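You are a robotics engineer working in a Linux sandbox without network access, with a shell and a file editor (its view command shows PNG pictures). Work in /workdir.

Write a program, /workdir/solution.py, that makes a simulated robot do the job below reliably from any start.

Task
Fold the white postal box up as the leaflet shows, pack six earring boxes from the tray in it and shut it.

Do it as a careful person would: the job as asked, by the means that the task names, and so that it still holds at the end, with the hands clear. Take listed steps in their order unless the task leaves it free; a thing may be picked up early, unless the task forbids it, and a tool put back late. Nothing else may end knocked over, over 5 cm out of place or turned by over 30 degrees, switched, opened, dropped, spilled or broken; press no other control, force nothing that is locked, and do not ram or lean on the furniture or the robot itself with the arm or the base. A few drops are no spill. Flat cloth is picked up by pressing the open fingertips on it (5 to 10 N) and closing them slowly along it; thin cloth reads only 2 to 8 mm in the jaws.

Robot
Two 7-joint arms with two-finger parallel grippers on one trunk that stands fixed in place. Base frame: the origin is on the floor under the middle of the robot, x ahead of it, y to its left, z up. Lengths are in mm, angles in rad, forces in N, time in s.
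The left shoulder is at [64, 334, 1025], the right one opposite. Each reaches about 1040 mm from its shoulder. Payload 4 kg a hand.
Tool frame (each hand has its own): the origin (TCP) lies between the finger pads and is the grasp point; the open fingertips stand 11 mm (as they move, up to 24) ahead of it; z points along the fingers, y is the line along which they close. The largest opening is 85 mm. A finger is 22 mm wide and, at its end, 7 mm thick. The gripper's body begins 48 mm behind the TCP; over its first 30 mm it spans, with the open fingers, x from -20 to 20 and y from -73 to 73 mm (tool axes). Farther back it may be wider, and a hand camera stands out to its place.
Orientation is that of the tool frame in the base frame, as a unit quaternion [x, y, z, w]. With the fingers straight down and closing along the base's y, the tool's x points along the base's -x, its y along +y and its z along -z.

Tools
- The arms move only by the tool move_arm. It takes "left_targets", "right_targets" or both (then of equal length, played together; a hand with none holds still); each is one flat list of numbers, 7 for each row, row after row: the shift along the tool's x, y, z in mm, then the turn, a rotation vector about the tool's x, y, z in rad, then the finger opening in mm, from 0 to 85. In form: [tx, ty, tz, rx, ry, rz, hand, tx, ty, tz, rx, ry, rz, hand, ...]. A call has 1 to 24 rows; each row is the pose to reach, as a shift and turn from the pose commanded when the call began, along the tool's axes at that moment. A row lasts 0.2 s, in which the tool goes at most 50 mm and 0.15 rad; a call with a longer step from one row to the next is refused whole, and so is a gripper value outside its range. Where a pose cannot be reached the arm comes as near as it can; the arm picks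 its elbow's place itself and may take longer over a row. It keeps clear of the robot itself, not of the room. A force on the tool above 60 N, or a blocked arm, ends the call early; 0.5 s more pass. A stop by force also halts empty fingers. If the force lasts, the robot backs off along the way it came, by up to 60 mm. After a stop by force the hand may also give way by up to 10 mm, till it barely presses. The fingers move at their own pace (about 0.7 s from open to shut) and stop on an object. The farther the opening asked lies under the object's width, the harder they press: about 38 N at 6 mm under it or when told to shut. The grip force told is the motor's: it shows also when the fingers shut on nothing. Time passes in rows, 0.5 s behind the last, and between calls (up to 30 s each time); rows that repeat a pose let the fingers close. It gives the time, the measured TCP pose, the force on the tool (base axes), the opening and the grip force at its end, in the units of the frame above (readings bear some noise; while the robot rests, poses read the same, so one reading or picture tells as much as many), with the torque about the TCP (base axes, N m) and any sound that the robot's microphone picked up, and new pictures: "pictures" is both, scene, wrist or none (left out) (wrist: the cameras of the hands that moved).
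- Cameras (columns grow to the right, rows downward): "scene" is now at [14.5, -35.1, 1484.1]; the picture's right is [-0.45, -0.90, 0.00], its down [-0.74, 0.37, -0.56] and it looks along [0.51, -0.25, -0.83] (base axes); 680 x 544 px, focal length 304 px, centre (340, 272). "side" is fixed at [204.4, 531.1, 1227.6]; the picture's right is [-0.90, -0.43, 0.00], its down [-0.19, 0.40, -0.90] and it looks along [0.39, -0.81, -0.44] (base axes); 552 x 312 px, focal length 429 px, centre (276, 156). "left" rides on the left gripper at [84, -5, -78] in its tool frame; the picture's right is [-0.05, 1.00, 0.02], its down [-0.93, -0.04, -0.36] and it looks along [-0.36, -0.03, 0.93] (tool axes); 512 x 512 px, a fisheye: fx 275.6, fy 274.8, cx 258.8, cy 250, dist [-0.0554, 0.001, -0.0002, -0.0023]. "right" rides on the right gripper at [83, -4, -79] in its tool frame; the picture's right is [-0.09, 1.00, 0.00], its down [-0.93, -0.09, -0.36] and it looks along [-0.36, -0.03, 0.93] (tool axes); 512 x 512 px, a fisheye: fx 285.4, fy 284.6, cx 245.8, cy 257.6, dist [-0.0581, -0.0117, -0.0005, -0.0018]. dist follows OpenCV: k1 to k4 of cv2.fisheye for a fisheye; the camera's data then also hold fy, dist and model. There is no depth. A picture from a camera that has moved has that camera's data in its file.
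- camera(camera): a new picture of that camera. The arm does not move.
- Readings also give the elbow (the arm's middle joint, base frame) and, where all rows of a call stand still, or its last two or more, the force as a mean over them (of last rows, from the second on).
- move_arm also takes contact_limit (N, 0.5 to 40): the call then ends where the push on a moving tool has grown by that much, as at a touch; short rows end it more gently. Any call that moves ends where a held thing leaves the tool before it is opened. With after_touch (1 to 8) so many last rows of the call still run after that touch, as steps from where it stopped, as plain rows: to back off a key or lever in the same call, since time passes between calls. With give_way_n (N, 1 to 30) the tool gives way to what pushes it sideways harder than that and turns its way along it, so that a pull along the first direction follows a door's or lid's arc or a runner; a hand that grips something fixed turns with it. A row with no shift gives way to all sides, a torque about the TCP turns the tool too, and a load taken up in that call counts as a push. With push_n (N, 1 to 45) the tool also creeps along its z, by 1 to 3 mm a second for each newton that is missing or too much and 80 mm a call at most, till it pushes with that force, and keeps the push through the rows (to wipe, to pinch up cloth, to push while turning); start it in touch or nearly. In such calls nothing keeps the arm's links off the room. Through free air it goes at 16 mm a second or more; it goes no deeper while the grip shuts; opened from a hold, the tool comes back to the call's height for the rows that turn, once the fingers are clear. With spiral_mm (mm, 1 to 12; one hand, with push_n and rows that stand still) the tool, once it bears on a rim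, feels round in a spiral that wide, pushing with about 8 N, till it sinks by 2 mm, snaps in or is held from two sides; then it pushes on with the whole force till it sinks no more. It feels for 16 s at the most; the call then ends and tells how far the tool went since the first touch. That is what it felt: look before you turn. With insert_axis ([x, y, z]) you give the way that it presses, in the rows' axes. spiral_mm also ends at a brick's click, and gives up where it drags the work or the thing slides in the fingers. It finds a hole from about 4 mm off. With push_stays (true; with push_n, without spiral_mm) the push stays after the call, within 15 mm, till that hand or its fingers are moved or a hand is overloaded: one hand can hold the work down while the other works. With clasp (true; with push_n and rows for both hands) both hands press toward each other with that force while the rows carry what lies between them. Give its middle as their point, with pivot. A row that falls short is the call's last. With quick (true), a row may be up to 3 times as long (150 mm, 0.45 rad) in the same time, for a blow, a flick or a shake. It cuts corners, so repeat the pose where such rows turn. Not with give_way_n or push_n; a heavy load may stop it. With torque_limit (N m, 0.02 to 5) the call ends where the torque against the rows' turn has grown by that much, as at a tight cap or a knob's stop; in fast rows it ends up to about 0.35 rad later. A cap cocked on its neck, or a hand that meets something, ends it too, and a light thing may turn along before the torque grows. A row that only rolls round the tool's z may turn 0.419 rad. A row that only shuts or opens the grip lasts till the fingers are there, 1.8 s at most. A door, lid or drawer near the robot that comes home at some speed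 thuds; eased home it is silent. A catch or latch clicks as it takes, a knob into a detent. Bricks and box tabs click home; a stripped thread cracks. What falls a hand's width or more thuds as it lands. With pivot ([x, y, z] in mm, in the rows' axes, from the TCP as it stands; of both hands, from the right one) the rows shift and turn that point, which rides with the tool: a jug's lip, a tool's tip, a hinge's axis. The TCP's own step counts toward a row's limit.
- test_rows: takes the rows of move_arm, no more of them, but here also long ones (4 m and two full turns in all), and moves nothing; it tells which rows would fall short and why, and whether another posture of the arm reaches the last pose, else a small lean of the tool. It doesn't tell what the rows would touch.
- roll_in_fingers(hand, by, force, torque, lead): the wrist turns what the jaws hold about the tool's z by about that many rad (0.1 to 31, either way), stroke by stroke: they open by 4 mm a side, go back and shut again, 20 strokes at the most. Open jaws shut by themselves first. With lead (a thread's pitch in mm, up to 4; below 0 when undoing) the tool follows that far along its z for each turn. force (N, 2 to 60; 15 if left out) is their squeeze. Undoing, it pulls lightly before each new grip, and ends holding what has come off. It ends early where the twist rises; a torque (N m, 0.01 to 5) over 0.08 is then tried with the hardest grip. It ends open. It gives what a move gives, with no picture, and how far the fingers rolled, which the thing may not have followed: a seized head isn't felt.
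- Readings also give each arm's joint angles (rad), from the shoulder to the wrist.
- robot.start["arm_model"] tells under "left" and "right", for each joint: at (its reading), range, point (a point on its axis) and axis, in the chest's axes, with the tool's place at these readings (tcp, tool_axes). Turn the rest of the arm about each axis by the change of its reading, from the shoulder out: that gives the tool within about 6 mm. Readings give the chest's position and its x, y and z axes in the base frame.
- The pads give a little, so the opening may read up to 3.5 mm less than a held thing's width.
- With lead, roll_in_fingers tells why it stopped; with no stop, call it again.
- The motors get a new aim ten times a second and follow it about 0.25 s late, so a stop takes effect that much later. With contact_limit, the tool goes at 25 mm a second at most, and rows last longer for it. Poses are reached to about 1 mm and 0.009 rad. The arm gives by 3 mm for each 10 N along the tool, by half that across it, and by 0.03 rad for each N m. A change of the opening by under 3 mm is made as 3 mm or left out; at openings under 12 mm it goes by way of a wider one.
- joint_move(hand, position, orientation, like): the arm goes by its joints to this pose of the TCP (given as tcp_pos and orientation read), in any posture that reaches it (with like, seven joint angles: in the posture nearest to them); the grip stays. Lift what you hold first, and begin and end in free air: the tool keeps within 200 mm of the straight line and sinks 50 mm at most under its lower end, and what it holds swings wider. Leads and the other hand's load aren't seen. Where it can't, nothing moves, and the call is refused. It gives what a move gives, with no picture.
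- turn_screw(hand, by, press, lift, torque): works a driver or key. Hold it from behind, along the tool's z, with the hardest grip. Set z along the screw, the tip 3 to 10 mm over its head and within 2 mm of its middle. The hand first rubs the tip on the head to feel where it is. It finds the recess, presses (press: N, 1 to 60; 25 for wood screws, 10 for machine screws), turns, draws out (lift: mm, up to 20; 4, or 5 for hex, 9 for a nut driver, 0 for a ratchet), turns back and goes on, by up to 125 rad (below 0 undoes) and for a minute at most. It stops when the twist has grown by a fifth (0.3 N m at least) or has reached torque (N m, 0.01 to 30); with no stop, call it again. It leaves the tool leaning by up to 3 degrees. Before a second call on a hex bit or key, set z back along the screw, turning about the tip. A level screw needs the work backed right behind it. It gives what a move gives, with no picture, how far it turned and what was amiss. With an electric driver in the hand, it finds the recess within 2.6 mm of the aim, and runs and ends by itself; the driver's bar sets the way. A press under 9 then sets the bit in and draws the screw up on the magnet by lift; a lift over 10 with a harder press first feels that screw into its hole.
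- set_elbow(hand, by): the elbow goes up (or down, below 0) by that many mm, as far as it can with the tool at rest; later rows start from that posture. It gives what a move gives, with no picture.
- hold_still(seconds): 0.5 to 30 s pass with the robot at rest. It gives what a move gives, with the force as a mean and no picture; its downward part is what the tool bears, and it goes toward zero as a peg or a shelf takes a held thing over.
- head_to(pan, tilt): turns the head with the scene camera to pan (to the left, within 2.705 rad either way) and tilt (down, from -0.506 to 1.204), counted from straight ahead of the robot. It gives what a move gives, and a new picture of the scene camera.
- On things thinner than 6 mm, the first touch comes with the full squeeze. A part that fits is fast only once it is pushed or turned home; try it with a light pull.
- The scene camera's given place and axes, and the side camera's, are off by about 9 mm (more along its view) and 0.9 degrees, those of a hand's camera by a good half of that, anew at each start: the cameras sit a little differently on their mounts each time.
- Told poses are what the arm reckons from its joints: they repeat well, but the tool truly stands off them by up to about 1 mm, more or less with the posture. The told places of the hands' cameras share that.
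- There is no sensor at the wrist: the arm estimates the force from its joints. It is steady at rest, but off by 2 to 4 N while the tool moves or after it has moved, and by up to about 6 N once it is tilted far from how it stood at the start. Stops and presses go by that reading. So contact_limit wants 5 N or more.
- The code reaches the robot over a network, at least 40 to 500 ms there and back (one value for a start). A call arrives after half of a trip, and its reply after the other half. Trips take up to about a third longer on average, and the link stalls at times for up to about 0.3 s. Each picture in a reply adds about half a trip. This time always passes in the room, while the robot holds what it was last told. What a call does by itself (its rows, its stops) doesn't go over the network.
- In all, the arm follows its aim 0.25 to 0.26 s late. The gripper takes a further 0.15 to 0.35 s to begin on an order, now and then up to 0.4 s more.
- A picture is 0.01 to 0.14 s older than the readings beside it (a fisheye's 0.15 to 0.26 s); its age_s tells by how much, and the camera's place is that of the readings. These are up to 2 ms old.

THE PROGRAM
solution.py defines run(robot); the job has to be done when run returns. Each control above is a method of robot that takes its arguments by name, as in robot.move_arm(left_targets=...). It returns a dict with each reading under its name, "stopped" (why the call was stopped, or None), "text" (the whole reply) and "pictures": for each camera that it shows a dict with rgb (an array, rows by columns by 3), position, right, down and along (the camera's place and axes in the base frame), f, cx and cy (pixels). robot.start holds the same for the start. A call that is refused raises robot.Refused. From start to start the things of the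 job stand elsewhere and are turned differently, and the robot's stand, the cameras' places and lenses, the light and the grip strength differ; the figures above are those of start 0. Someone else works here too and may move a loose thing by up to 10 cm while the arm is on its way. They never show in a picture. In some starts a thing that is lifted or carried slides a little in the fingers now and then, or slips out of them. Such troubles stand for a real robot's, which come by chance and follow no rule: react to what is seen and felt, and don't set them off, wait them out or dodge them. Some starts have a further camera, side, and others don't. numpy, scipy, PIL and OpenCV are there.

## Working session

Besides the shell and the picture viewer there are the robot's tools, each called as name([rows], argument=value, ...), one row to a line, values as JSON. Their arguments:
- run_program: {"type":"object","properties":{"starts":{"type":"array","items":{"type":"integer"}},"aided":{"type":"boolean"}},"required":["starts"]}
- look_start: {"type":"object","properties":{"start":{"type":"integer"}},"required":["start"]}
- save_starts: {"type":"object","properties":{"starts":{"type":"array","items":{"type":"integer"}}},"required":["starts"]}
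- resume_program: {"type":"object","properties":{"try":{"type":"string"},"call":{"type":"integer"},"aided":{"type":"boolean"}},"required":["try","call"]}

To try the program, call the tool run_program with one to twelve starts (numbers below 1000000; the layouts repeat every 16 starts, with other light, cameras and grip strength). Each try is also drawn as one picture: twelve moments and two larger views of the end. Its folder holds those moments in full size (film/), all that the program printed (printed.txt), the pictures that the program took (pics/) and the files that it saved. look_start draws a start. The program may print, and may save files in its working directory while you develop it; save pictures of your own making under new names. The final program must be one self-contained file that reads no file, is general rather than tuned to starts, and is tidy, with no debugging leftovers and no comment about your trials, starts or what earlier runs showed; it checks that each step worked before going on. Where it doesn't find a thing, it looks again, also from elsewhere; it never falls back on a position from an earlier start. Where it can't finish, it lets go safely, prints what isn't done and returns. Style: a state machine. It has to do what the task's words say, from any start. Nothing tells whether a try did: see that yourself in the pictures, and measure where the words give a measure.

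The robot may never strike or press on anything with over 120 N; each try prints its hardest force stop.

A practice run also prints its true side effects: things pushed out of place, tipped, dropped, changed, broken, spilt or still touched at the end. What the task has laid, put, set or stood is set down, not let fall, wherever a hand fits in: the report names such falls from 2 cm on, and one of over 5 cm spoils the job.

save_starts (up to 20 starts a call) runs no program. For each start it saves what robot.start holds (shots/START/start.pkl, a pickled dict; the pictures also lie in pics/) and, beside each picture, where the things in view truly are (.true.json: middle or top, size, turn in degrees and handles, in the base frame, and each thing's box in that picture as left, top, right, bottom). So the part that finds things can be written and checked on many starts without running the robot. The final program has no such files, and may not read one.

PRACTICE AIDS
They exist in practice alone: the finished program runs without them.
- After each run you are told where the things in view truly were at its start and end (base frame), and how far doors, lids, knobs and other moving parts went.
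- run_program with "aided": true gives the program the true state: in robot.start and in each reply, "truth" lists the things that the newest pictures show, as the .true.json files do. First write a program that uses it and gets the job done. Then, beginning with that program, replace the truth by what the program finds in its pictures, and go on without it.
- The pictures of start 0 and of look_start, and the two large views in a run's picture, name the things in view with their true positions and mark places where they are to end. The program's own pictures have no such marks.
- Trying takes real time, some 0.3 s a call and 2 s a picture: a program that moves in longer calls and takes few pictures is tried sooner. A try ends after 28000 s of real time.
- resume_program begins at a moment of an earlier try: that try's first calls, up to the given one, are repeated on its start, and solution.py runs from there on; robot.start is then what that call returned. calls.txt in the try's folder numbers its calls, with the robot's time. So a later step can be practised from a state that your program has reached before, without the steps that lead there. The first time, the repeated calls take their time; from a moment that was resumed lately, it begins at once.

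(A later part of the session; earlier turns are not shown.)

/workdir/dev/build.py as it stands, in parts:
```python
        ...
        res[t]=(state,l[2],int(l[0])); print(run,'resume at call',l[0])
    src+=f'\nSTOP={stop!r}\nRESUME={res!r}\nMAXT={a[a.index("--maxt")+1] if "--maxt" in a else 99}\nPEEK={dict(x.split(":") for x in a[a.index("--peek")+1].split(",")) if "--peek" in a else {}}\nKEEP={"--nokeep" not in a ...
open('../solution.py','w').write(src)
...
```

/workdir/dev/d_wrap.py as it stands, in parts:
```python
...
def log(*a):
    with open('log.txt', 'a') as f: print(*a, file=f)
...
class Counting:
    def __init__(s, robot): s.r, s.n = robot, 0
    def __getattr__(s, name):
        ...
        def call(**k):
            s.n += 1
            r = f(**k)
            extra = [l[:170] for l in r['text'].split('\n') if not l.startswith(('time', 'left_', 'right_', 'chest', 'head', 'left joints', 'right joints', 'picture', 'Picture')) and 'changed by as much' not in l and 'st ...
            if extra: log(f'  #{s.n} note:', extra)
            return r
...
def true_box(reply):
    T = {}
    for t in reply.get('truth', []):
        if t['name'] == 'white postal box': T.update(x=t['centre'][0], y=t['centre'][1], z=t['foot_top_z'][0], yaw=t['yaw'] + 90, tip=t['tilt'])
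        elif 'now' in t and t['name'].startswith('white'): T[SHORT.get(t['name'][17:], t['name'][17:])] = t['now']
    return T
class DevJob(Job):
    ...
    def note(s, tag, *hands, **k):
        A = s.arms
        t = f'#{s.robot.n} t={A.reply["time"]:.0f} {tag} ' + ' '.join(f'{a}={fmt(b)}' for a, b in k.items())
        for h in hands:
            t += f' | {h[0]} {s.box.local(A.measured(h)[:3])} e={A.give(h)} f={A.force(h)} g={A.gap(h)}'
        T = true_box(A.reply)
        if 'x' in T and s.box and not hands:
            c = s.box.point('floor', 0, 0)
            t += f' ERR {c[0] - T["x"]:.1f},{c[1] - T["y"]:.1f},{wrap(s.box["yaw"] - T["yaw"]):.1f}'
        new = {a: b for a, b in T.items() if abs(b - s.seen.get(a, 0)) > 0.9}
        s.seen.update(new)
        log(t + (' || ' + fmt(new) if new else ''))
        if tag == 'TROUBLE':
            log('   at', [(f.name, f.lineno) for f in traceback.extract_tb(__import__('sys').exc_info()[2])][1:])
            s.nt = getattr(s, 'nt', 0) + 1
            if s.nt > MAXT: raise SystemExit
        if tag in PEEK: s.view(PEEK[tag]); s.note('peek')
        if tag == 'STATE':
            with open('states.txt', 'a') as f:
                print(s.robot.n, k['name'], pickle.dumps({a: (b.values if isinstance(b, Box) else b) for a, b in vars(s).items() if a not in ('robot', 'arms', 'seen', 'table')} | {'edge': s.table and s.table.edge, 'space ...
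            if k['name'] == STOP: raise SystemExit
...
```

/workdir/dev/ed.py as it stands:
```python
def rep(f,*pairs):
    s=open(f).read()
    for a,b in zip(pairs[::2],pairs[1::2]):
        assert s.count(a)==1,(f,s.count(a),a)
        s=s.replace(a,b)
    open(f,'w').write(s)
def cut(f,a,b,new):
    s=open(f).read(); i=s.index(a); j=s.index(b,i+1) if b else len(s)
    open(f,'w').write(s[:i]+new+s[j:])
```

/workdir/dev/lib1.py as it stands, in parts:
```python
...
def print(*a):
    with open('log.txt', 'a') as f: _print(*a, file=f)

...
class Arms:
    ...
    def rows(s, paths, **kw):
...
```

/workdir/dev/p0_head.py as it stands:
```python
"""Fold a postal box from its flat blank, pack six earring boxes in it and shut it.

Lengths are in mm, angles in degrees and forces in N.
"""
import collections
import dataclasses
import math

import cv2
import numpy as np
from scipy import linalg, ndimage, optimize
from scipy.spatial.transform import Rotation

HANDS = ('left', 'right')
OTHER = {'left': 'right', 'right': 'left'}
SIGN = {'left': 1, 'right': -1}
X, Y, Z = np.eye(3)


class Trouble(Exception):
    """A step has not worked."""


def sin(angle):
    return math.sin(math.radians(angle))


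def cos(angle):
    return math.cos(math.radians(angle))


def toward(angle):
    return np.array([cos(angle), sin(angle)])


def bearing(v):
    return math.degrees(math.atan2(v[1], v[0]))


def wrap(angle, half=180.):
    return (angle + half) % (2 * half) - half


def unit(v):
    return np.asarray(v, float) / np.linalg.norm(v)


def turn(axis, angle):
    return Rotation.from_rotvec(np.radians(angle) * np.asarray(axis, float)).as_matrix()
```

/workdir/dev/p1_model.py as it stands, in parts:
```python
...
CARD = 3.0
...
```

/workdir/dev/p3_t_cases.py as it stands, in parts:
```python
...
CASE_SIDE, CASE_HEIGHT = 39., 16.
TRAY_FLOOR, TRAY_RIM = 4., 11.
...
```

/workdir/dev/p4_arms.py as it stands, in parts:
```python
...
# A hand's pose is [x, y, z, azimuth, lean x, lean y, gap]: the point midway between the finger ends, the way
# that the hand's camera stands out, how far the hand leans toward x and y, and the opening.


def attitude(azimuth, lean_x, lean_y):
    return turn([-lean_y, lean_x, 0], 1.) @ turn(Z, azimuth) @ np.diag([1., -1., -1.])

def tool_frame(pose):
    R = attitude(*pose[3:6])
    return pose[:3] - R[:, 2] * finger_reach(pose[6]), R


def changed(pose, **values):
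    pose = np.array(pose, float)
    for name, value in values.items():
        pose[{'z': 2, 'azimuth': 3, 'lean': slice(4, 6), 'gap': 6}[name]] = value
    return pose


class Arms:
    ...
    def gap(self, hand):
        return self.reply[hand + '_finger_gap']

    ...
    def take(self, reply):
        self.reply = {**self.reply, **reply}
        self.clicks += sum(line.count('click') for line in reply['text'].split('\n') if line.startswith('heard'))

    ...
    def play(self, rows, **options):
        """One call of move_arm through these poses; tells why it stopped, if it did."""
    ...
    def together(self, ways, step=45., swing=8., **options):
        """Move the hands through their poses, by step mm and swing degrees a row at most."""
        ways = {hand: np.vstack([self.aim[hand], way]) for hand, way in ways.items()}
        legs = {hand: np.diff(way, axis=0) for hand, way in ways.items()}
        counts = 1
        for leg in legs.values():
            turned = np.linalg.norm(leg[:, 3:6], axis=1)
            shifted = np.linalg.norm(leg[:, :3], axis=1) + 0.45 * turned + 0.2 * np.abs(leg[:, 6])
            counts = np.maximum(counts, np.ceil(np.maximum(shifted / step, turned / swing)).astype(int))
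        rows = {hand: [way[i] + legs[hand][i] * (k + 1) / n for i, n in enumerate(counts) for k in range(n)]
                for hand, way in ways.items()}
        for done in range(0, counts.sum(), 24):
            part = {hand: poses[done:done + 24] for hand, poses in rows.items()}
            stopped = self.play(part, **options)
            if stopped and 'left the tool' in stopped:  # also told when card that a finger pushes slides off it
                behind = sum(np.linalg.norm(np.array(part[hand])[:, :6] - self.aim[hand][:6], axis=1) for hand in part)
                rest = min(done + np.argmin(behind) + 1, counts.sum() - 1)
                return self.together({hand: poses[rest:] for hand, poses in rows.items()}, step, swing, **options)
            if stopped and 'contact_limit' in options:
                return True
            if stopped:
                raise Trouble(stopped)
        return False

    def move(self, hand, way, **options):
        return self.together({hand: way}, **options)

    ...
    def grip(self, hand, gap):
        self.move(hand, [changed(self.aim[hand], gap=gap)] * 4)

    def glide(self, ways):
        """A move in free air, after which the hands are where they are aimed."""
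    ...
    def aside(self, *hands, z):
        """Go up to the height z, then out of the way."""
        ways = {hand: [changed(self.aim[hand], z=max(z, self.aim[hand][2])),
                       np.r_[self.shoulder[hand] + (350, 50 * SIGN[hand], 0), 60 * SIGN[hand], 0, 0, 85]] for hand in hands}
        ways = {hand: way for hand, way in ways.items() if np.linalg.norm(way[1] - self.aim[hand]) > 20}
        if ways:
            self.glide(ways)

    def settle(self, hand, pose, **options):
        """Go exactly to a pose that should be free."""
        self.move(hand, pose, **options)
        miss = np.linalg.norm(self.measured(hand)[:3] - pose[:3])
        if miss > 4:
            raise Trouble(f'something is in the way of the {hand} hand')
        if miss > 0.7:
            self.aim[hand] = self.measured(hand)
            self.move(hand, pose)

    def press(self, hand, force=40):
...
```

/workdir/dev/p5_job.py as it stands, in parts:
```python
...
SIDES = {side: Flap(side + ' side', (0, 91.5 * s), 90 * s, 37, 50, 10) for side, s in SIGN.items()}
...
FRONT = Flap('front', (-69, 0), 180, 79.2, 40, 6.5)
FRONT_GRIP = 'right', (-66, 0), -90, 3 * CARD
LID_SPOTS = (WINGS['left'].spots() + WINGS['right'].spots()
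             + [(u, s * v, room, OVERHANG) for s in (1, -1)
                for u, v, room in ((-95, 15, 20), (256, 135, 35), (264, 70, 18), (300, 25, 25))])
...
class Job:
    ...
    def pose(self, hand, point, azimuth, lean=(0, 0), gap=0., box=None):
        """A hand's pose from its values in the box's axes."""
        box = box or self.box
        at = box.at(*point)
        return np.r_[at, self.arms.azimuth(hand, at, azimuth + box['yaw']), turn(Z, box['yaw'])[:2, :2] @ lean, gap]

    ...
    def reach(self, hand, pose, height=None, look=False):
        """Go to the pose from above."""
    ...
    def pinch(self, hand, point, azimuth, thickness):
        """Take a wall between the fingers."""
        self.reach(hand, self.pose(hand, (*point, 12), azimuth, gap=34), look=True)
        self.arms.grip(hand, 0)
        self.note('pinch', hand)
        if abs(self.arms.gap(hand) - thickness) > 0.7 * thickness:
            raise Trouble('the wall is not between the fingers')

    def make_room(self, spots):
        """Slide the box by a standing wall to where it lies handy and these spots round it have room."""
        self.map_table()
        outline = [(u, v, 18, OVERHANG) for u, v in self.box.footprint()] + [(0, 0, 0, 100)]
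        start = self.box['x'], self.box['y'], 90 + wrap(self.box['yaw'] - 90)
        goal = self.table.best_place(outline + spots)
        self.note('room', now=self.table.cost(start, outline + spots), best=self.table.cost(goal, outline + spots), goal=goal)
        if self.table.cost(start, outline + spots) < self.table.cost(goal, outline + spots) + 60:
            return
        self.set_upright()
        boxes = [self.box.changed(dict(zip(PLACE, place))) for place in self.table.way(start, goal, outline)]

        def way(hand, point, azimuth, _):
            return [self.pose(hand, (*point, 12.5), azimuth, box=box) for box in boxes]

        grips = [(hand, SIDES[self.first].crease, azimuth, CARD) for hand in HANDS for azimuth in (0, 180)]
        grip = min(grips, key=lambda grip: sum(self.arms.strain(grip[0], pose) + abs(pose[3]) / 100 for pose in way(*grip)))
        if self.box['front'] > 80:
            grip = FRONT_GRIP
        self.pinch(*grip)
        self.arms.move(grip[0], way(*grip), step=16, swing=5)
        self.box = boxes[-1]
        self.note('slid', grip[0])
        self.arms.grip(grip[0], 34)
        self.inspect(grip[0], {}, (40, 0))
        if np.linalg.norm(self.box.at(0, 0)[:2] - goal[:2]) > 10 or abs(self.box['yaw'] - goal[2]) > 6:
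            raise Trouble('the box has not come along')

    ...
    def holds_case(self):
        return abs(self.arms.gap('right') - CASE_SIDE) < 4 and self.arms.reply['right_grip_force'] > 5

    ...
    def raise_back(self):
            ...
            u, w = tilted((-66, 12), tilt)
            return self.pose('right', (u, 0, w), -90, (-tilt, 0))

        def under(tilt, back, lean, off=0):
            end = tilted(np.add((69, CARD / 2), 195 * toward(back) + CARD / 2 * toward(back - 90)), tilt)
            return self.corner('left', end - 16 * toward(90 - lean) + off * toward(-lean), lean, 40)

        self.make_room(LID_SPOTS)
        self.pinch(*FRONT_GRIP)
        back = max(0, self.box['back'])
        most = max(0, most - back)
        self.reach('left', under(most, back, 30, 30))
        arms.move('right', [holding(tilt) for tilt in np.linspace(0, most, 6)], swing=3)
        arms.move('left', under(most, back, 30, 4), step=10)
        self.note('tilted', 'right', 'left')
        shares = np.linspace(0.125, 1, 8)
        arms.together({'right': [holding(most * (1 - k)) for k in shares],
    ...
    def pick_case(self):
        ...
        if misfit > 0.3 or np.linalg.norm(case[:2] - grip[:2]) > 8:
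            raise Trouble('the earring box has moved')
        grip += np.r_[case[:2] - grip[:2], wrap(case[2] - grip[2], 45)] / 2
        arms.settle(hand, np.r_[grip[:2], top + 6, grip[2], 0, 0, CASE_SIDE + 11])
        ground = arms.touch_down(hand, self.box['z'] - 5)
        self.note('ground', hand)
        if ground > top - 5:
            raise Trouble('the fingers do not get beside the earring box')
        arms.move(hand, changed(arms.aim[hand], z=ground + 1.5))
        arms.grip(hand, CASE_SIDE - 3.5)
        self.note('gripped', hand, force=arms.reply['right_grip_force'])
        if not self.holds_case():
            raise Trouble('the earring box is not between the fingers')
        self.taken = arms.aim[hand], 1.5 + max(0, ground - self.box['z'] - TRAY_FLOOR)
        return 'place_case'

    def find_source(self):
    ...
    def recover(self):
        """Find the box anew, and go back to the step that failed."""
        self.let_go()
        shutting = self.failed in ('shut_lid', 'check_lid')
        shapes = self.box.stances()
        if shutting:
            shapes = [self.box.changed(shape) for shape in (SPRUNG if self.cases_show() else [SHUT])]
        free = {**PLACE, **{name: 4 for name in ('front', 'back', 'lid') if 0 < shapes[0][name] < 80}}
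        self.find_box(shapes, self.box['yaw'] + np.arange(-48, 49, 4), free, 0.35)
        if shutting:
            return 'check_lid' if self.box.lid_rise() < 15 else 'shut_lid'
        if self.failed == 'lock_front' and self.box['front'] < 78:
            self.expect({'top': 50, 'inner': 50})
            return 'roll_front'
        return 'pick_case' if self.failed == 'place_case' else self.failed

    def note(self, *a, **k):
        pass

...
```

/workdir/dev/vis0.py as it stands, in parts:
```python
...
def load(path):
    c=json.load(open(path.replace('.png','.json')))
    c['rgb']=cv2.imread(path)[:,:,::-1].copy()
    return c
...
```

View /tmp/m.png

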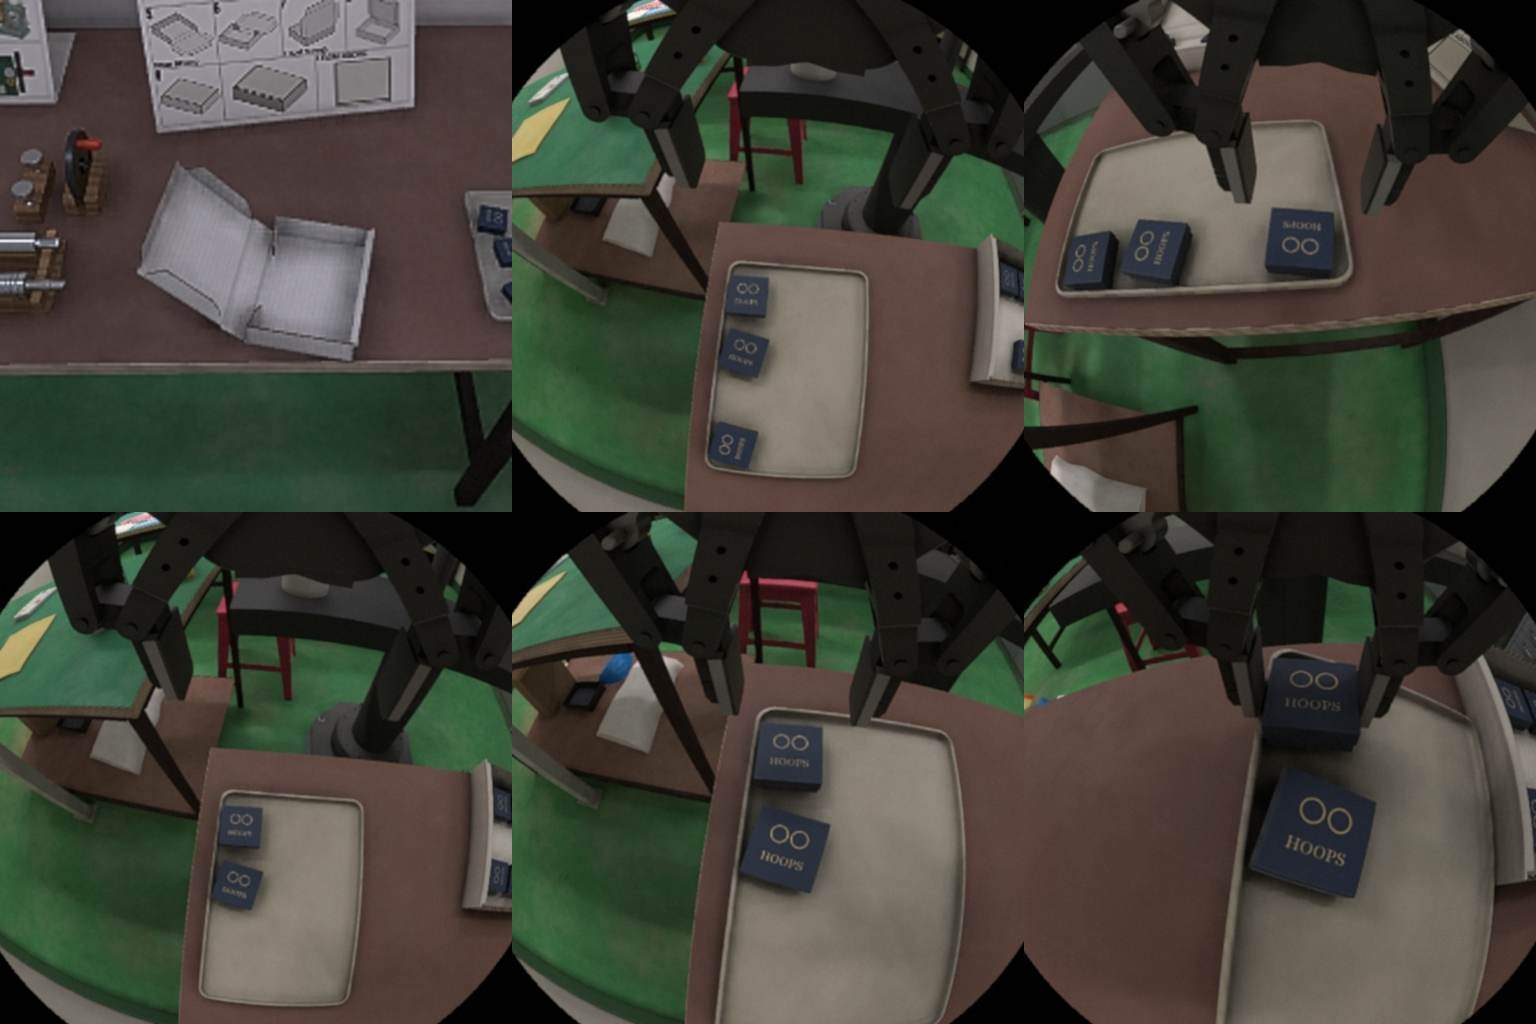

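```bash
cd /workdir/runs; cat 05[12]_*/log.txt | grep -E ' (gripped|carried) ' | grep -oE 'g=[0-9.]+' | sort | uniq -c | tr '\n' ' '; echo; cat 05[12]_*/log.txt | grep -E ' ground ' | sed -E 's/.*r \[[^]]* ([0-9.]+) *\] e=.*/\1/' | sort -n | uniq -c | tr '\n' ' '; echo; cut -c1-330 052_start30/log.txt | head -40; cat 052_start30/calls.txt | sed -n 15,34p | cut -c1-200
```

```text
      1 g=35.2       1 g=35.7       1 g=35.9       1 g=36.1      16 g=38.7      64 g=38.8      40 g=38.9      32 g=39.1       8 g=39.2      25 g=39.3       1 g=41.4       1 g=42.5 
      2 3.6       2 3.7       5 3.8      10 3.9      16 4.      12 4.1      17 4.2       5 4.3       4 4.4       1 4.9       4 5.1       2 5.2       1 5.3       1 9.4       1 9.6       2 10.1       3 10.3       2 10.4       1 10.5       2 10.6       1 10.7       1 10.8       2 10.9 
#0 t=0 STATE name=find_blank || {x=431.0 y=70.0 z=747.0 yaw=33.0}
#5 t=10 found score=0.66 share=0.92
#5 t=10 STATE name=calibrate ERR -0.6,0.2,-0.1
  #20 note: ['right hand out of reach, approached as far as the arm can: row 21 (row 21: joint 1 at its end (1 is at the shoulder); short by 19.0 mm and 0.14 rad)']
#21 t=45 TROUBLE text=row 1 steps farther than a row can; nothing moved ERR -0.6,0.2,-0.1
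   at [('calibrate', 1182), ('glide', 716), ('together', 693), ('play', 673), ('call', 1591), ('call', 68), ('_answer', 54)]
#21 t=45 STATE name=find_blank ERR -0.6,0.2,-0.1
#25 t=52 found score=0.66 share=0.93 ERR -0.6,0.2,-0.1
#25 t=52 STATE name=calibrate ERR -0.6,0.2,-0.1
  #40 note: ['right hand out of reach, approached as far as the arm can: row 21 (row 21: joint 1 at its end (1 is at the shoulder); short by 20.0 mm and 0.157 rad)']
#41 t=88 TROUBLE text=row 1 steps farther than a row can; nothing moved ERR -0.6,0.2,-0.1
   at [('calibrate', 1182), ('glide', 716), ('together', 693), ('play', 673), ('call', 1591), ('call', 68), ('_answer', 54)]
#41 t=88 STATE name=find_blank ERR -0.6,0.2,-0.1
#45 t=96 found score=0.66 share=0.93 ERR -0.6,0.2,-0.1
#45 t=96 STATE name=calibrate ERR -0.6,0.1,-0.1
  #60 note: ['right hand out of reach, approached as far as the arm can: row 21 (row 21: joint 1 at its end (1 is at the shoulder); short by 20.0 mm and 0.14 rad)']
#61 t=131 TROUBLE text=row 1 steps farther than a row can; nothing moved ERR -0.6,0.1,-0.1
   at [('calibrate', 1182), ('glide', 716), ('together', 693), ('play', 673), ('call', 1591), ('call', 68), ('_answer', 54)]
#61 t=131 STATE name=find_blank ERR -0.6,0.1,-0.1
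#65 t=139 found score=0.66 share=0.92 ERR -0.6,0.1,-0.1
#65 t=139 STATE name=calibrate ERR -0.5,0.1,-0.1
  #80 note: ['right hand out of reach, approached as far as the arm can: row 21 (row 21: joint 1 at its end (1 is at the shoulder); short by 20.0 mm and 0.14 rad)']
#81 t=174 TROUBLE text=row 1 steps farther than a row can; nothing moved ERR -0.5,0.1,-0.1
   at [('calibrate', 1182), ('glide', 716), ('together', 693), ('play', 673), ('call', 1591), ('call', 68), ('_answer', 54)]
#81 t=174 STATE name=find_blank ERR -0.5,0.1,-0.1
#85 t=181 found score=0.66 share=0.93 ERR -0.5,0.1,-0.1
#85 t=181 STATE name=calibrate ERR -0.5,0.1,-0.1
  #100 note: ['right hand out of reach, approached as far as the arm can: row 21 (row 21: joint 1 at its end (1 is at the shoulder); short by 19.0 mm and 0.14 rad)']
#101 t=217 TROUBLE text=row 1 steps farther than a row can; nothing moved ERR -0.5,0.1,-0.1
   at [('calibrate', 1182), ('glide', 716), ('together', 693), ('play', 673), ('call', 1591), ('call', 68), ('_answer', 54)]
15 31.5 s camera
16 33.0 s move_arm
17 35.7 s move_arm
18 36.5 s move_arm
19 40.3 s move_arm
20 45.3 s move_arm
21 50.2 s move_arm
22 51.3 s head_to
23 52.5 s hold_still
24 52.6 s camera
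25 62.2 s move_arm
26 63.6 s move_arm
27 64.7 s hold_still
28 64.8 s camera
29 68.5 s move_arm
30 69.6 s hold_still
31 69.7 s camera
32 73.4 s move_arm
33 74.5 s hold_still
34 74.6 s camera
```

```bash
cd /workdir/runs; cat 05[12]_*/log.txt | grep 'note:' | sed -E 's/#[0-9]+//; s/[0-9]+(\.[0-9]+)?/N/g' | cut -c1-200 | sort | uniq -c | sort -rn | head -30; grep -H 'note:' 05[12]_*/log.txt | grep -E 'short|reach|its end' | cut -c1-260 | head -60
```

```text
     15    note: ['stopped in row N (right hand): the held thing left the tool; the commanded pose is now the measured one']
     14    note: ['heard: click, click']
      6    note: ['stopped in row N (left hand): the held thing left the tool; the commanded pose is now the measured one']
      6    note: ['right hand out of reach, approached as far as the arm can: row N (row N: joint N at its end (N is at the shoulder); short by N mm and N rad)']
      1    note: ['heard: click, click', 'stopped in row N (right hand): the held thing left the tool; the commanded pose is now the measured one']
052_start23/log.txt:  #590 note: ['right hand out of reach, approached as far as the arm can: row 3 (row 3: joint 4 at its end (1 is at the shoulder); short by 12.0 mm and 0.0 rad)']
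052_start30/log.txt:  #20 note: ['right hand out of reach, approached as far as the arm can: row 21 (row 21: joint 1 at its end (1 is at the shoulder); short by 19.0 mm and 0.14 rad)']
052_start30/log.txt:  #40 note: ['right hand out of reach, approached as far as the arm can: row 21 (row 21: joint 1 at its end (1 is at the shoulder); short by 20.0 mm and 0.157 rad)']
052_start30/log.txt:  #60 note: ['right hand out of reach, approached as far as the arm can: row 21 (row 21: joint 1 at its end (1 is at the shoulder); short by 20.0 mm and 0.14 rad)']
052_start30/log.txt:  #80 note: ['right hand out of reach, approached as far as the arm can: row 21 (row 21: joint 1 at its end (1 is at the shoulder); short by 20.0 mm and 0.14 rad)']
052_start30/log.txt:  #100 note: ['right hand out of reach, approached as far as the arm can: row 21 (row 21: joint 1 at its end (1 is at the shoulder); short by 19.0 mm and 0.14 rad)']
```

save_starts(starts=[30,46,62,23,39])

```text
shots/30: start.pkl, pics/000_scene.true.json, pics/000_right.true.json, pics/000_left.true.json, pics/000_side.true.json
shots/46: start.pkl, pics/000_scene.true.json, pics/000_right.true.json, pics/000_left.true.json, pics/000_side.true.json
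shots/62: start.pkl, pics/000_scene.true.json, pics/000_right.true.json, pics/000_left.true.json, pics/000_side.true.json
shots/23: start.pkl, pics/000_scene.true.json, pics/000_right.true.json, pics/000_left.true.json, pics/000_side.true.json
shots/39: start.pkl, pics/000_scene.true.json, pics/000_right.true.json, pics/000_left.true.json, pics/000_side.true.json
```

```bash
cd /workdir; ls shots; python - <<'E'
import pickle,numpy as np,os
np.set_printoptions(suppress=True,precision=2,linewidth=220)
for s in sorted(os.listdir('shots'),key=int):
    d=pickle.load(open(f'shots/{s}/start.pkl','rb'))
    print(s,*[f"{np.array(d[h+'_tcp_pos']).round()} {np.array(d[h+'_joint angles'])} el{np.array(d[h+'_elbow']).round()}" for h in('left','right')])
print(d['arm_model']['right'])
E
```

```text
0
1
10
11
12
13
14
15
2
23
3
30
39
4
46
5
6
62
7
8
9
0 [ 453.  -76. 1086.] [ 0.81  0.64  0.03  0.82 -0.02  1.68  2.35] el[ 238.  151. 1361.] [ 377. -528. 1019.] [-0.06  0.21  0.62  1.75 -0.12  1.23 -2.44] el[ 149. -342. 1436.]
1 [ 376.   -5. 1001.] [ 0.53  0.43 -0.42  1.5   0.18  1.25  2.17] el[ 213.  247. 1408.] [ 294. -457. 1069.] [-0.88 -0.09 -0.34  1.87 -0.03  1.36 -2.59] el[  29. -301. 1443.]
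2 [ 377.    3. 1029.] [ 0.79  0.37 -0.02  1.46  0.01  1.32  2.34] el[ 170.  227. 1418.] [ 453. -457. 1033.] [ 0.44  0.39  1.08  1.61 -0.35  1.35 -2.46] el[ 212. -268. 1412.]
3 [376.  -6. 973.] [ 0.53  0.46 -0.42  1.55  0.2   1.18  2.15] el[ 223.  241. 1402.] [ 526. -527.  994.] [ 0.03  0.57  0.73  1.37 -0.38  1.34 -2.43] el[ 291. -331. 1377.]
4 [ 374.  -41. 1015.] [ 0.9   0.45  0.06  1.38 -0.03  1.32  2.3 ] el[ 177.  190. 1404.] [ 435. -568.  988.] [-0.28  0.38  0.42  1.6  -0.16  1.19 -2.42] el[ 212. -379. 1414.]
5 [376. -30. 991.] [ 0.89  0.45  0.06  1.46 -0.03  1.23  2.32] el[ 178.  192. 1404.] [ 518. -526. 1021.] [-0.01  0.52  0.67  1.34 -0.32  1.39 -2.47] el[ 272. -339. 1388.]
6 [ 376.   18. 1004.] [ 0.75  0.36 -0.04  1.55  0.01  1.23  2.35] el[ 172.  233. 1419.] [ 456. -545. 1077.] [-0.05  0.37  0.67  1.37 -0.23  1.48 -2.43] el[ 215. -345. 1416.]
7 [374. -40. 990.] [ 0.9   0.46  0.07  1.44 -0.03  1.24  2.31] el[ 180.  186. 1402.] [ 543. -547. 1026.] [-0.01  0.62  0.8   1.2  -0.43  1.49 -2.4 ] el[ 308. -339. 1364.]
8 [458.  42. 979.] [ 0.43  0.51 -0.3   1.43  0.15  1.23  2.39] el[ 247.  250. 1393.] [ 543. -521.  996.] [ 0.06  0.61  0.79  1.31 -0.43  1.38 -2.43] el[ 306. -323. 1366.]
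9 [ 375.  -30. 1025.] [ 0.89  0.42  0.06  1.39 -0.02  1.33  2.31] el[ 173.  200. 1409.] [ 500. -562.  976.] [-0.15  0.53  0.55  1.44 -0.28  1.25 -2.41] el[ 273. -369. 1386.]
10 [376.  10. 985.] [ 0.75  0.39 -0.05  1.57  0.02  1.18  2.33] el[ 180.  225. 1414.] [ 495. -384. 1044.] [ 0.64  0.51  1.24  1.51 -0.48  1.46 -2.53] el[ 235. -211. 1389.]
11 [376. -21. 981.] [ 0.88  0.44  0.07  1.5  -0.03  1.2   2.33] el[ 179.  195. 1405.] [ 456. -615. 1016.] [-0.36  0.46  0.43  1.38 -0.19  1.33 -2.35] el[ 236. -402. 1400.]
12 [ 542.   21. 1064.] [ 0.5   0.67 -0.17  0.85  0.11  1.63  2.52] el[ 293.  210. 1355.] [ 464. -421. 1015.] [ 0.56  0.43  1.15  1.65 -0.41  1.32 -2.48] el[ 219. -241. 1404.]
13 [ 375.   30. 1020.] [0.76 0.33 0.   1.55 0.   1.27 2.38] el[ 161.  242. 1424.] [ 515. -548.  988.] [-0.01  0.58  0.76  1.39 -0.4   1.33 -2.36] el[ 294. -339. 1375.]
14 [ 449.   99. 1045.] [ 0.28  0.38 -0.38  1.42  0.14  1.37  2.48] el[ 210.  294. 1416.] [ 486. -374. 1084.] [ 0.69  0.46  1.27  1.43 -0.44  1.56 -2.59] el[ 214. -215. 1399.]
15 [ 376.    3. 1008.] [ 0.52  0.42 -0.42  1.5   0.17  1.27  2.18] el[ 209.  252. 1411.] [ 477. -406. 1054.] [ 0.64  0.48  1.29  1.53 -0.46  1.48 -2.48] el[ 227. -219. 1395.]
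23 [ 376.   22. 1057.] [ 0.48  0.35 -0.41  1.43  0.14  1.39  2.24] el[ 188.  269. 1421.] [ 439. -559. 1075.] [-0.1   0.35  0.65  1.4  -0.21  1.46 -2.4 ] el[ 205. -352. 1419.]
30 [458.  37. 986.] [ 0.44  0.51 -0.31  1.41  0.16  1.25  2.38] el[ 247.  249. 1393.] [ 416. -350. 1088.] [ 1.98 -0.57  1.4   1.64  0.56  1.61  2.55] el[ 158. -530. 1382.]
39 [374. -35. 994.] [ 0.9   0.45  0.07  1.45 -0.03  1.25  2.31] el[ 178.  190. 1403.] [ 444. -480. 1038.] [ 0.27  0.33  0.89  1.6  -0.26  1.33 -2.49] el[ 196. -301. 1422.]
46 [ 375.   36. 1016.] [ 0.45  0.36 -0.42  1.56  0.15  1.26  2.25] el[ 192.  273. 1420.] [ 507. -411. 1052.] [ 0.5   0.5   1.11  1.43 -0.44  1.48 -2.54] el[ 245. -239. 1392.]
62 [535.  95. 982.] [ 0.11  0.66 -0.65  1.26  0.39  1.34  2.4 ] el[ 314.  308. 1360.] [ 511. -357. 1021.] [ 0.65  0.54  1.16  1.51 -0.49  1.41 -2.61] el[ 241. -204. 1383.]
{'at': [0.64874, 0.53774, 1.1575, 1.51512, -0.4934, 1.41197, -2.60735], 'range': [[-3.05433, 3.05433], [-2.19911, 2.19911], [-3.05433, 3.05433], [0.03491, 2.53073], [-3.05433, 3.05433], [-2.04204, 2.04204], [-3.05433, 3.05433]], 'point': [[60.0, -330.0, -128.4], [63.2, -334.3, 0.0], [153.0, -274.3, 180.7], [241.3, -204.1, 358.4], [420.8, -303.9, 322.6], [510.9, -357.1, 305.9], [511.0, -357.2, 138.4]], 'axis': [[0.0, 0.0, 1.0], [-0.6042, 0.7969, 0.0], [-0.4081, -0.3095, -0.8589], [0.3841, 0.7952, -0.4691], [-0.8496, 0.5033, 0.1576], [0.5095, 0.8605, -0.0015], [0.0003, 0.0016, 1.0]], 'slides': [False, False, False, False, False, False, False], 'tcp': [510.9, -357.4, -3.6], 'tool_axes': [[-1.0, 0.0004, 0.0003], [0.0004, 1.0, -0.0016], [-0.0003, -0.0016, -1.0]]}
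```

save_starts(starts=[100,101,102,103,104,105,106,107,108,109,110,111,112,113,114,115,116,117,118,119])

```text
shots/100: start.pkl, pics/000_scene.true.json, pics/000_right.true.json, pics/000_left.true.json, pics/000_side.true.json
shots/101: start.pkl, pics/000_scene.true.json, pics/000_right.true.json, pics/000_left.true.json, pics/000_side.true.json
shots/102: start.pkl, pics/000_scene.true.json, pics/000_right.true.json, pics/000_left.true.json, pics/000_side.true.json
shots/103: start.pkl, pics/000_scene.true.json, pics/000_right.true.json, pics/000_left.true.json, pics/000_side.true.json
shots/104: start.pkl, pics/000_scene.true.json, pics/000_right.true.json, pics/000_left.true.json, pics/000_side.true.json
shots/105: start.pkl, pics/000_scene.true.json, pics/000_right.true.json, pics/000_left.true.json, pics/000_side.true.json
shots/106: start.pkl, pics/000_scene.true.json, pics/000_right.true.json, pics/000_left.true.json, pics/000_side.true.json
shots/107: start.pkl, pics/000_scene.true.json, pics/000_right.true.json, pics/000_left.true.json, pics/000_side.true.json
shots/108: start.pkl, pics/000_scene.true.json, pics/000_right.true.json, pics/000_left.true.json, pics/000_side.true.json
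shots/109: start.pkl, pics/000_scene.true.json, pics/000_right.true.json, pics/000_left.true.json, pics/000_side.true.json
shots/110: start.pkl, pics/000_scene.true.json, pics/000_right.true.json, pics/000_left.true.json, pics/000_side.true.json
shots/111: start.pkl, pics/000_scene.true.json, pics/000_right.true.json, pics/000_left.true.json, pics/000_side.true.json
shots/112: start.pkl, pics/000_scene.true.json, pics/000_right.true.json, pics/000_left.true.json, pics/000_side.true.json
shots/113: start.pkl, pics/000_scene.true.json, pics/000_right.true.json, pics/000_left.true.json, pics/000_side.true.json
shots/114: start.pkl, pics/000_scene.true.json, pics/000_right.true.json, pics/000_left.true.json, pics/000_side.true.json
shots/115: start.pkl, pics/000_scene.true.json, pics/000_right.true.json, pics/000_left.true.json, pics/000_side.true.json
shots/116: start.pkl, pics/000_scene.true.json, pics/000_right.true.json, pics/000_left.true.json, pics/000_side.true.json
shots/117: start.pkl, pics/000_scene.true.json, pics/000_right.true.json, pics/000_left.true.json, pics/000_side.true.json
shots/118: start.pkl, pics/000_scene.true.json, pics/000_right.true.json, pics/000_left.true.json, pics/000_side.true.json
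shots/119: start.pkl, pics/000_scene.true.json, pics/000_right.true.json, pics/000_left.true.json, pics/000_side.true.json
```

save_starts(starts=[120,121,122,123,124,125,126,127,128,129,130,131,132,133,134,135,136,137,138,139])

```text
shots/120: start.pkl, pics/000_scene.true.json, pics/000_right.true.json, pics/000_left.true.json, pics/000_side.true.json
shots/121: start.pkl, pics/000_scene.true.json, pics/000_right.true.json, pics/000_left.true.json, pics/000_side.true.json
shots/122: start.pkl, pics/000_scene.true.json, pics/000_right.true.json, pics/000_left.true.json, pics/000_side.true.json
shots/123: start.pkl, pics/000_scene.true.json, pics/000_right.true.json, pics/000_left.true.json, pics/000_side.true.json
shots/124: start.pkl, pics/000_scene.true.json, pics/000_right.true.json, pics/000_left.true.json, pics/000_side.true.json
shots/125: start.pkl, pics/000_scene.true.json, pics/000_right.true.json, pics/000_left.true.json, pics/000_side.true.json
shots/126: start.pkl, pics/000_scene.true.json, pics/000_right.true.json, pics/000_left.true.json, pics/000_side.true.json
shots/127: start.pkl, pics/000_scene.true.json, pics/000_right.true.json, pics/000_left.true.json, pics/000_side.true.json
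shots/128: start.pkl, pics/000_scene.true.json, pics/000_right.true.json, pics/000_left.true.json, pics/000_side.true.json
shots/129: start.pkl, pics/000_scene.true.json, pics/000_right.true.json, pics/000_left.true.json, pics/000_side.true.json
shots/130: start.pkl, pics/000_scene.true.json, pics/000_right.true.json, pics/000_left.true.json, pics/000_side.true.json
shots/131: start.pkl, pics/000_scene.true.json, pics/000_right.true.json, pics/000_left.true.json, pics/000_side.true.json
shots/132: start.pkl, pics/000_scene.true.json, pics/000_right.true.json, pics/000_left.true.json, pics/000_side.true.json
shots/133: start.pkl, pics/000_scene.true.json, pics/000_right.true.json, pics/000_left.true.json, pics/000_side.true.json
shots/134: start.pkl, pics/000_scene.true.json, pics/000_right.true.json, pics/000_left.true.json, pics/000_side.true.json
shots/135: start.pkl, pics/000_scene.true.json, pics/000_right.true.json, pics/000_left.true.json, pics/000_side.true.json
shots/136: start.pkl, pics/000_scene.true.json, pics/000_right.true.json, pics/000_left.true.json, pics/000_side.true.json
shots/137: start.pkl, pics/000_scene.true.json, pics/000_right.true.json, pics/000_left.true.json, pics/000_side.true.json
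shots/138: start.pkl, pics/000_scene.true.json, pics/000_right.true.json, pics/000_left.true.json, pics/000_side.true.json
shots/139: start.pkl, pics/000_scene.true.json, pics/000_right.true.json, pics/000_left.true.json, pics/000_side.true.json
```

save_starts(starts=[140,141,142,143,144,145,146,147,148,149,150,151,152,153,154,155,156,157,158,159])

```text
shots/140: start.pkl, pics/000_scene.true.json, pics/000_right.true.json, pics/000_left.true.json, pics/000_side.true.json
shots/141: start.pkl, pics/000_scene.true.json, pics/000_right.true.json, pics/000_left.true.json, pics/000_side.true.json
shots/142: start.pkl, pics/000_scene.true.json, pics/000_right.true.json, pics/000_left.true.json, pics/000_side.true.json
shots/143: start.pkl, pics/000_scene.true.json, pics/000_right.true.json, pics/000_left.true.json, pics/000_side.true.json
shots/144: start.pkl, pics/000_scene.true.json, pics/000_right.true.json, pics/000_left.true.json, pics/000_side.true.json
shots/145: start.pkl, pics/000_scene.true.json, pics/000_right.true.json, pics/000_left.true.json, pics/000_side.true.json
shots/146: start.pkl, pics/000_scene.true.json, pics/000_right.true.json, pics/000_left.true.json, pics/000_side.true.json
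shots/147: start.pkl, pics/000_scene.true.json, pics/000_right.true.json, pics/000_left.true.json, pics/000_side.true.json
shots/148: start.pkl, pics/000_scene.true.json, pics/000_right.true.json, pics/000_left.true.json, pics/000_side.true.json
shots/149: start.pkl, pics/000_scene.true.json, pics/000_right.true.json, pics/000_left.true.json, pics/000_side.true.json
shots/150: start.pkl, pics/000_scene.true.json, pics/000_right.true.json, pics/000_left.true.json, pics/000_side.true.json
shots/151: start.pkl, pics/000_scene.true.json, pics/000_right.true.json, pics/000_left.true.json, pics/000_side.true.json
shots/152: start.pkl, pics/000_scene.true.json, pics/000_right.true.json, pics/000_left.true.json, pics/000_side.true.json
shots/153: start.pkl, pics/000_scene.true.json, pics/000_right.true.json, pics/000_left.true.json, pics/000_side.true.json
shots/154: start.pkl, pics/000_scene.true.json, pics/000_right.true.json, pics/000_left.true.json, pics/000_side.true.json
shots/155: start.pkl, pics/000_scene.true.json, pics/000_right.true.json, pics/000_left.true.json, pics/000_side.true.json
shots/156: start.pkl, pics/000_scene.true.json, pics/000_right.true.json, pics/000_left.true.json, pics/000_side.true.json
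shots/157: start.pkl, pics/000_scene.true.json, pics/000_right.true.json, pics/000_left.true.json, pics/000_side.true.json
shots/158: start.pkl, pics/000_scene.true.json, pics/000_right.true.json, pics/000_left.true.json, pics/000_side.true.json
shots/159: start.pkl, pics/000_scene.true.json, pics/000_right.true.json, pics/000_left.true.json, pics/000_side.true.json
```

```bash
cd /workdir; python - <<'E'
import pickle,numpy as np,os
np.set_printoptions(suppress=True,precision=2,linewidth=220)
L=[];R=[];N=[]
for s in sorted(os.listdir('shots'),key=int):
    d=pickle.load(open(f'shots/{s}/start.pkl','rb'))
    N.append(s);L.append(np.r_[d['left_tcp_pos'],d['left_joint angles']]);R.append(np.r_[d['right_tcp_pos'],d['right_joint angles']])
for A in (np.array(L),np.array(R)):
    m=np.median(A,0); print('median',m,'\nmin',A.min(0),'\nmax',A.max(0))
    for n,a in zip(N,A):
        if np.abs(a-m)[3:].max()>0.9: print(n,a)
E
```

```text
median [ 376.     -5.3  1019.8     0.74    0.43   -0.11    1.42    0.04    1.32    2.33] 
min [ 372.7  -108.    967.6     0.11    0.29   -0.65    0.64   -0.14    1.18    2.14] 
max [ 543.1    98.9  1086.      0.97    0.9     0.18    1.57    0.39    1.72    2.52]
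median [ 470.7  -493.   1037.3     0.04    0.45    0.78    1.49   -0.32    1.39   -2.44] 
min [ 260.1  -615.3   966.5    -1.37   -0.57   -1.61    1.2    -0.51    1.1    -2.61] 
max [ 544.1  -289.8  1090.3     1.98    0.62    1.42    2.03    0.62    1.61    2.6 ]
1 [ 294.4  -456.6  1069.     -0.88   -0.09   -0.34    1.87   -0.03    1.36   -2.59]
30 [ 415.9  -350.4  1087.5     1.98   -0.57    1.4     1.64    0.56    1.61    2.55]
112 [ 260.1  -378.8  1050.1    -1.37   -0.36   -0.73    2.03   -0.24    1.4    -2.43]
127 [ 424.9  -338.8  1090.3    -1.      0.51   -1.55    1.55    0.51    1.57    2.6 ]
142 [ 459.7  -289.8  1052.8    -0.75    0.61   -1.45    1.55    0.6     1.52    2.44]
158 [ 429.7  -333.9  1057.4    -0.97    0.62   -1.61    1.63    0.62    1.54    2.47]
```

```bash
cd /workdir/dev; python - <<'E'
from ed import *
cut('p4_arms.py','        for done in range(0, counts.sum(), 24):','    def move(self, hand, way','''        part, done = {hand: poses[:24] for hand, poses in rows.items()}, 24
        stopped = self.play(part, **options)
        if stopped and 'left the tool' in stopped:  # also told when card that a finger pushes slides off it
            behind = sum(np.linalg.norm(np.array(part[hand])[:, :6] - self.aim[hand][:6], axis=1) for hand in part)
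            done = min(np.argmin(behind) + 1, counts.sum() - 1)
        elif stopped and 'contact_limit' in options:
            return True
        elif stopped:
            raise Trouble(stopped)
        return done < counts.sum() and self.together({hand: rows[hand][done:] for hand in rows}, step, swing, **options)

''')
rep('p4_arms.py','''        if ways:
            self.glide(ways)
''','''        if ways:
            self.glide(ways)
        for hand in hands:
            self.unwind(hand)

    def unwind(self, hand):
        """Bring the elbow of an arm that stands aside back to the top, where its joints have room both ways."""
        if np.abs(np.subtract(self.reply[hand + '_joint angles'], AT_EASE)).max() > 0.6:
            tcp, R = tool_frame(self.aim[hand])
            with contextlib.suppress(self.robot.Refused):
                self.take(self.robot.joint_move(hand=hand, position=tcp.tolist(), like=AT_EASE,
                                                orientation=Rotation.from_matrix(R).as_quat().tolist()))
''','''# that the hand's camera stands out, how far the hand leans toward x and y, and the opening.

''','''# that the hand's camera stands out, how far the hand leans toward x and y, and the opening.

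AT_EASE = [-0.14, 0.2, 0., 1.75, 0., 1.2, -0.9]  # joint angles of an arm that stands aside

''')
rep('p0_head.py','import collections\n','import collections\nimport contextlib\n')
rep('p5_job.py','''        self.reach(hand, self.pose(hand, (*point, 12), azimuth, gap=34), look=True)
        self.arms.grip(hand, 0)
        self.note('pinch', hand)''','''        self.reach(hand, self.pose(hand, point, azimuth, gap=34), look=True)
        self.arms.grip(hand, 0)
        self.note('pinch', hand)''',
"FRONT_GRIP = 'right', (-66, 0), -90, 3 * CARD\n","",
"return [self.pose(hand, (*point, 12.5), azimuth, box=box) for box in boxes]","return [self.pose(hand, point + Z / 2, azimuth, box=box) for box in boxes]",
"grips = [(hand, SIDES[self.first].crease, azimuth, CARD) for","grips = [(hand, (*SIDES[self.first].crease, 12), azimuth, CARD) for",
"            grip = FRONT_GRIP\n","            grip = 'right', (-66, 0, 24 if self.berth else 12), -90, 3 * CARD\n",
"self.pinch(*FRONT_GRIP)","self.pinch('right', (-66, 0, 12), -90, 3 * CARD)",
"return abs(self.arms.gap('right') - CASE_SIDE) < 4 and","return abs(self.arms.gap('right') - CASE_SIDE) < 1.3 and",
'''        arms.move(hand, changed(arms.aim[hand], z=ground + 1.5))
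        arms.grip(hand, CASE_SIDE - 3.5)
        self.note('gripped', hand, force=arms.reply['right_grip_force'])
        if not self.holds_case():
            raise Trouble('the earring box is not between the fingers')
        self.taken = arms.aim[hand], 1.5 + max(0, ground - self.box['z'] - TRAY_FLOOR)
        return 'place_case'
''','''        for z in (ground + 1.5, self.box['z'] + TRAY_RIM + 1.5):  # the lower grip may take in the tray's rim
            arms.move(hand, changed(arms.aim[hand], z=z))
            arms.grip(hand, CASE_SIDE - 3.5)
            self.note('gripped', hand, force=arms.reply['right_grip_force'])
            if self.holds_case():
                self.taken = arms.aim[hand], max(1.5, z - self.box['z'] - TRAY_FLOOR)
                return 'place_case'
            arms.grip(hand, CASE_SIDE + 11)
        raise Trouble('the earring box is not between the fingers')
''',
'''        return 'pick_case' if self.failed == 'place_case' else self.failed
''','''        if self.failed in ('pick_case', 'place_case'):
            self.make_room(LID_SPOTS)
            return 'pick_case'
        return self.failed
''')
rep('d_wrap.py','''        T = true_box(A.reply)
''','''        if tag == 'STATE': t += ' Q ' + ' '.join(str(np.array(A.reply[h + '_joint angles'])) for h in HANDS)
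        T = true_box(A.reply)
''','''            if extra: log(''','''            if name == 'joint_move': log(f'  #{s.n} unwind', k['hand'], s.q.get(k['hand']), np.array(r[k['hand'] + '_joint angles']), np.array(r[k['hand'] + '_tcp_pos']) - k['position'])
            for h in HANDS:
                if h + '_joint angles' in r:
                    s.q[h] = q = np.array(r[h + '_joint angles'])
                    m = np.minimum([3.05, 2.2, 3.05, 2.53, 3.05, 2.04, 3.05] - np.abs(q), [9, 9, 9, q[3], 9, 9, 9])
                    if m.min() < 0.15 and name == 'move_arm': log(f'  #{s.n} limit', h, q)
            if extra: log(''','s.r, s.n = robot, 0','s.r, s.n, s.q = robot, 0, {}')
E
./build.py --maxt 8
```

```text
(no output)
```

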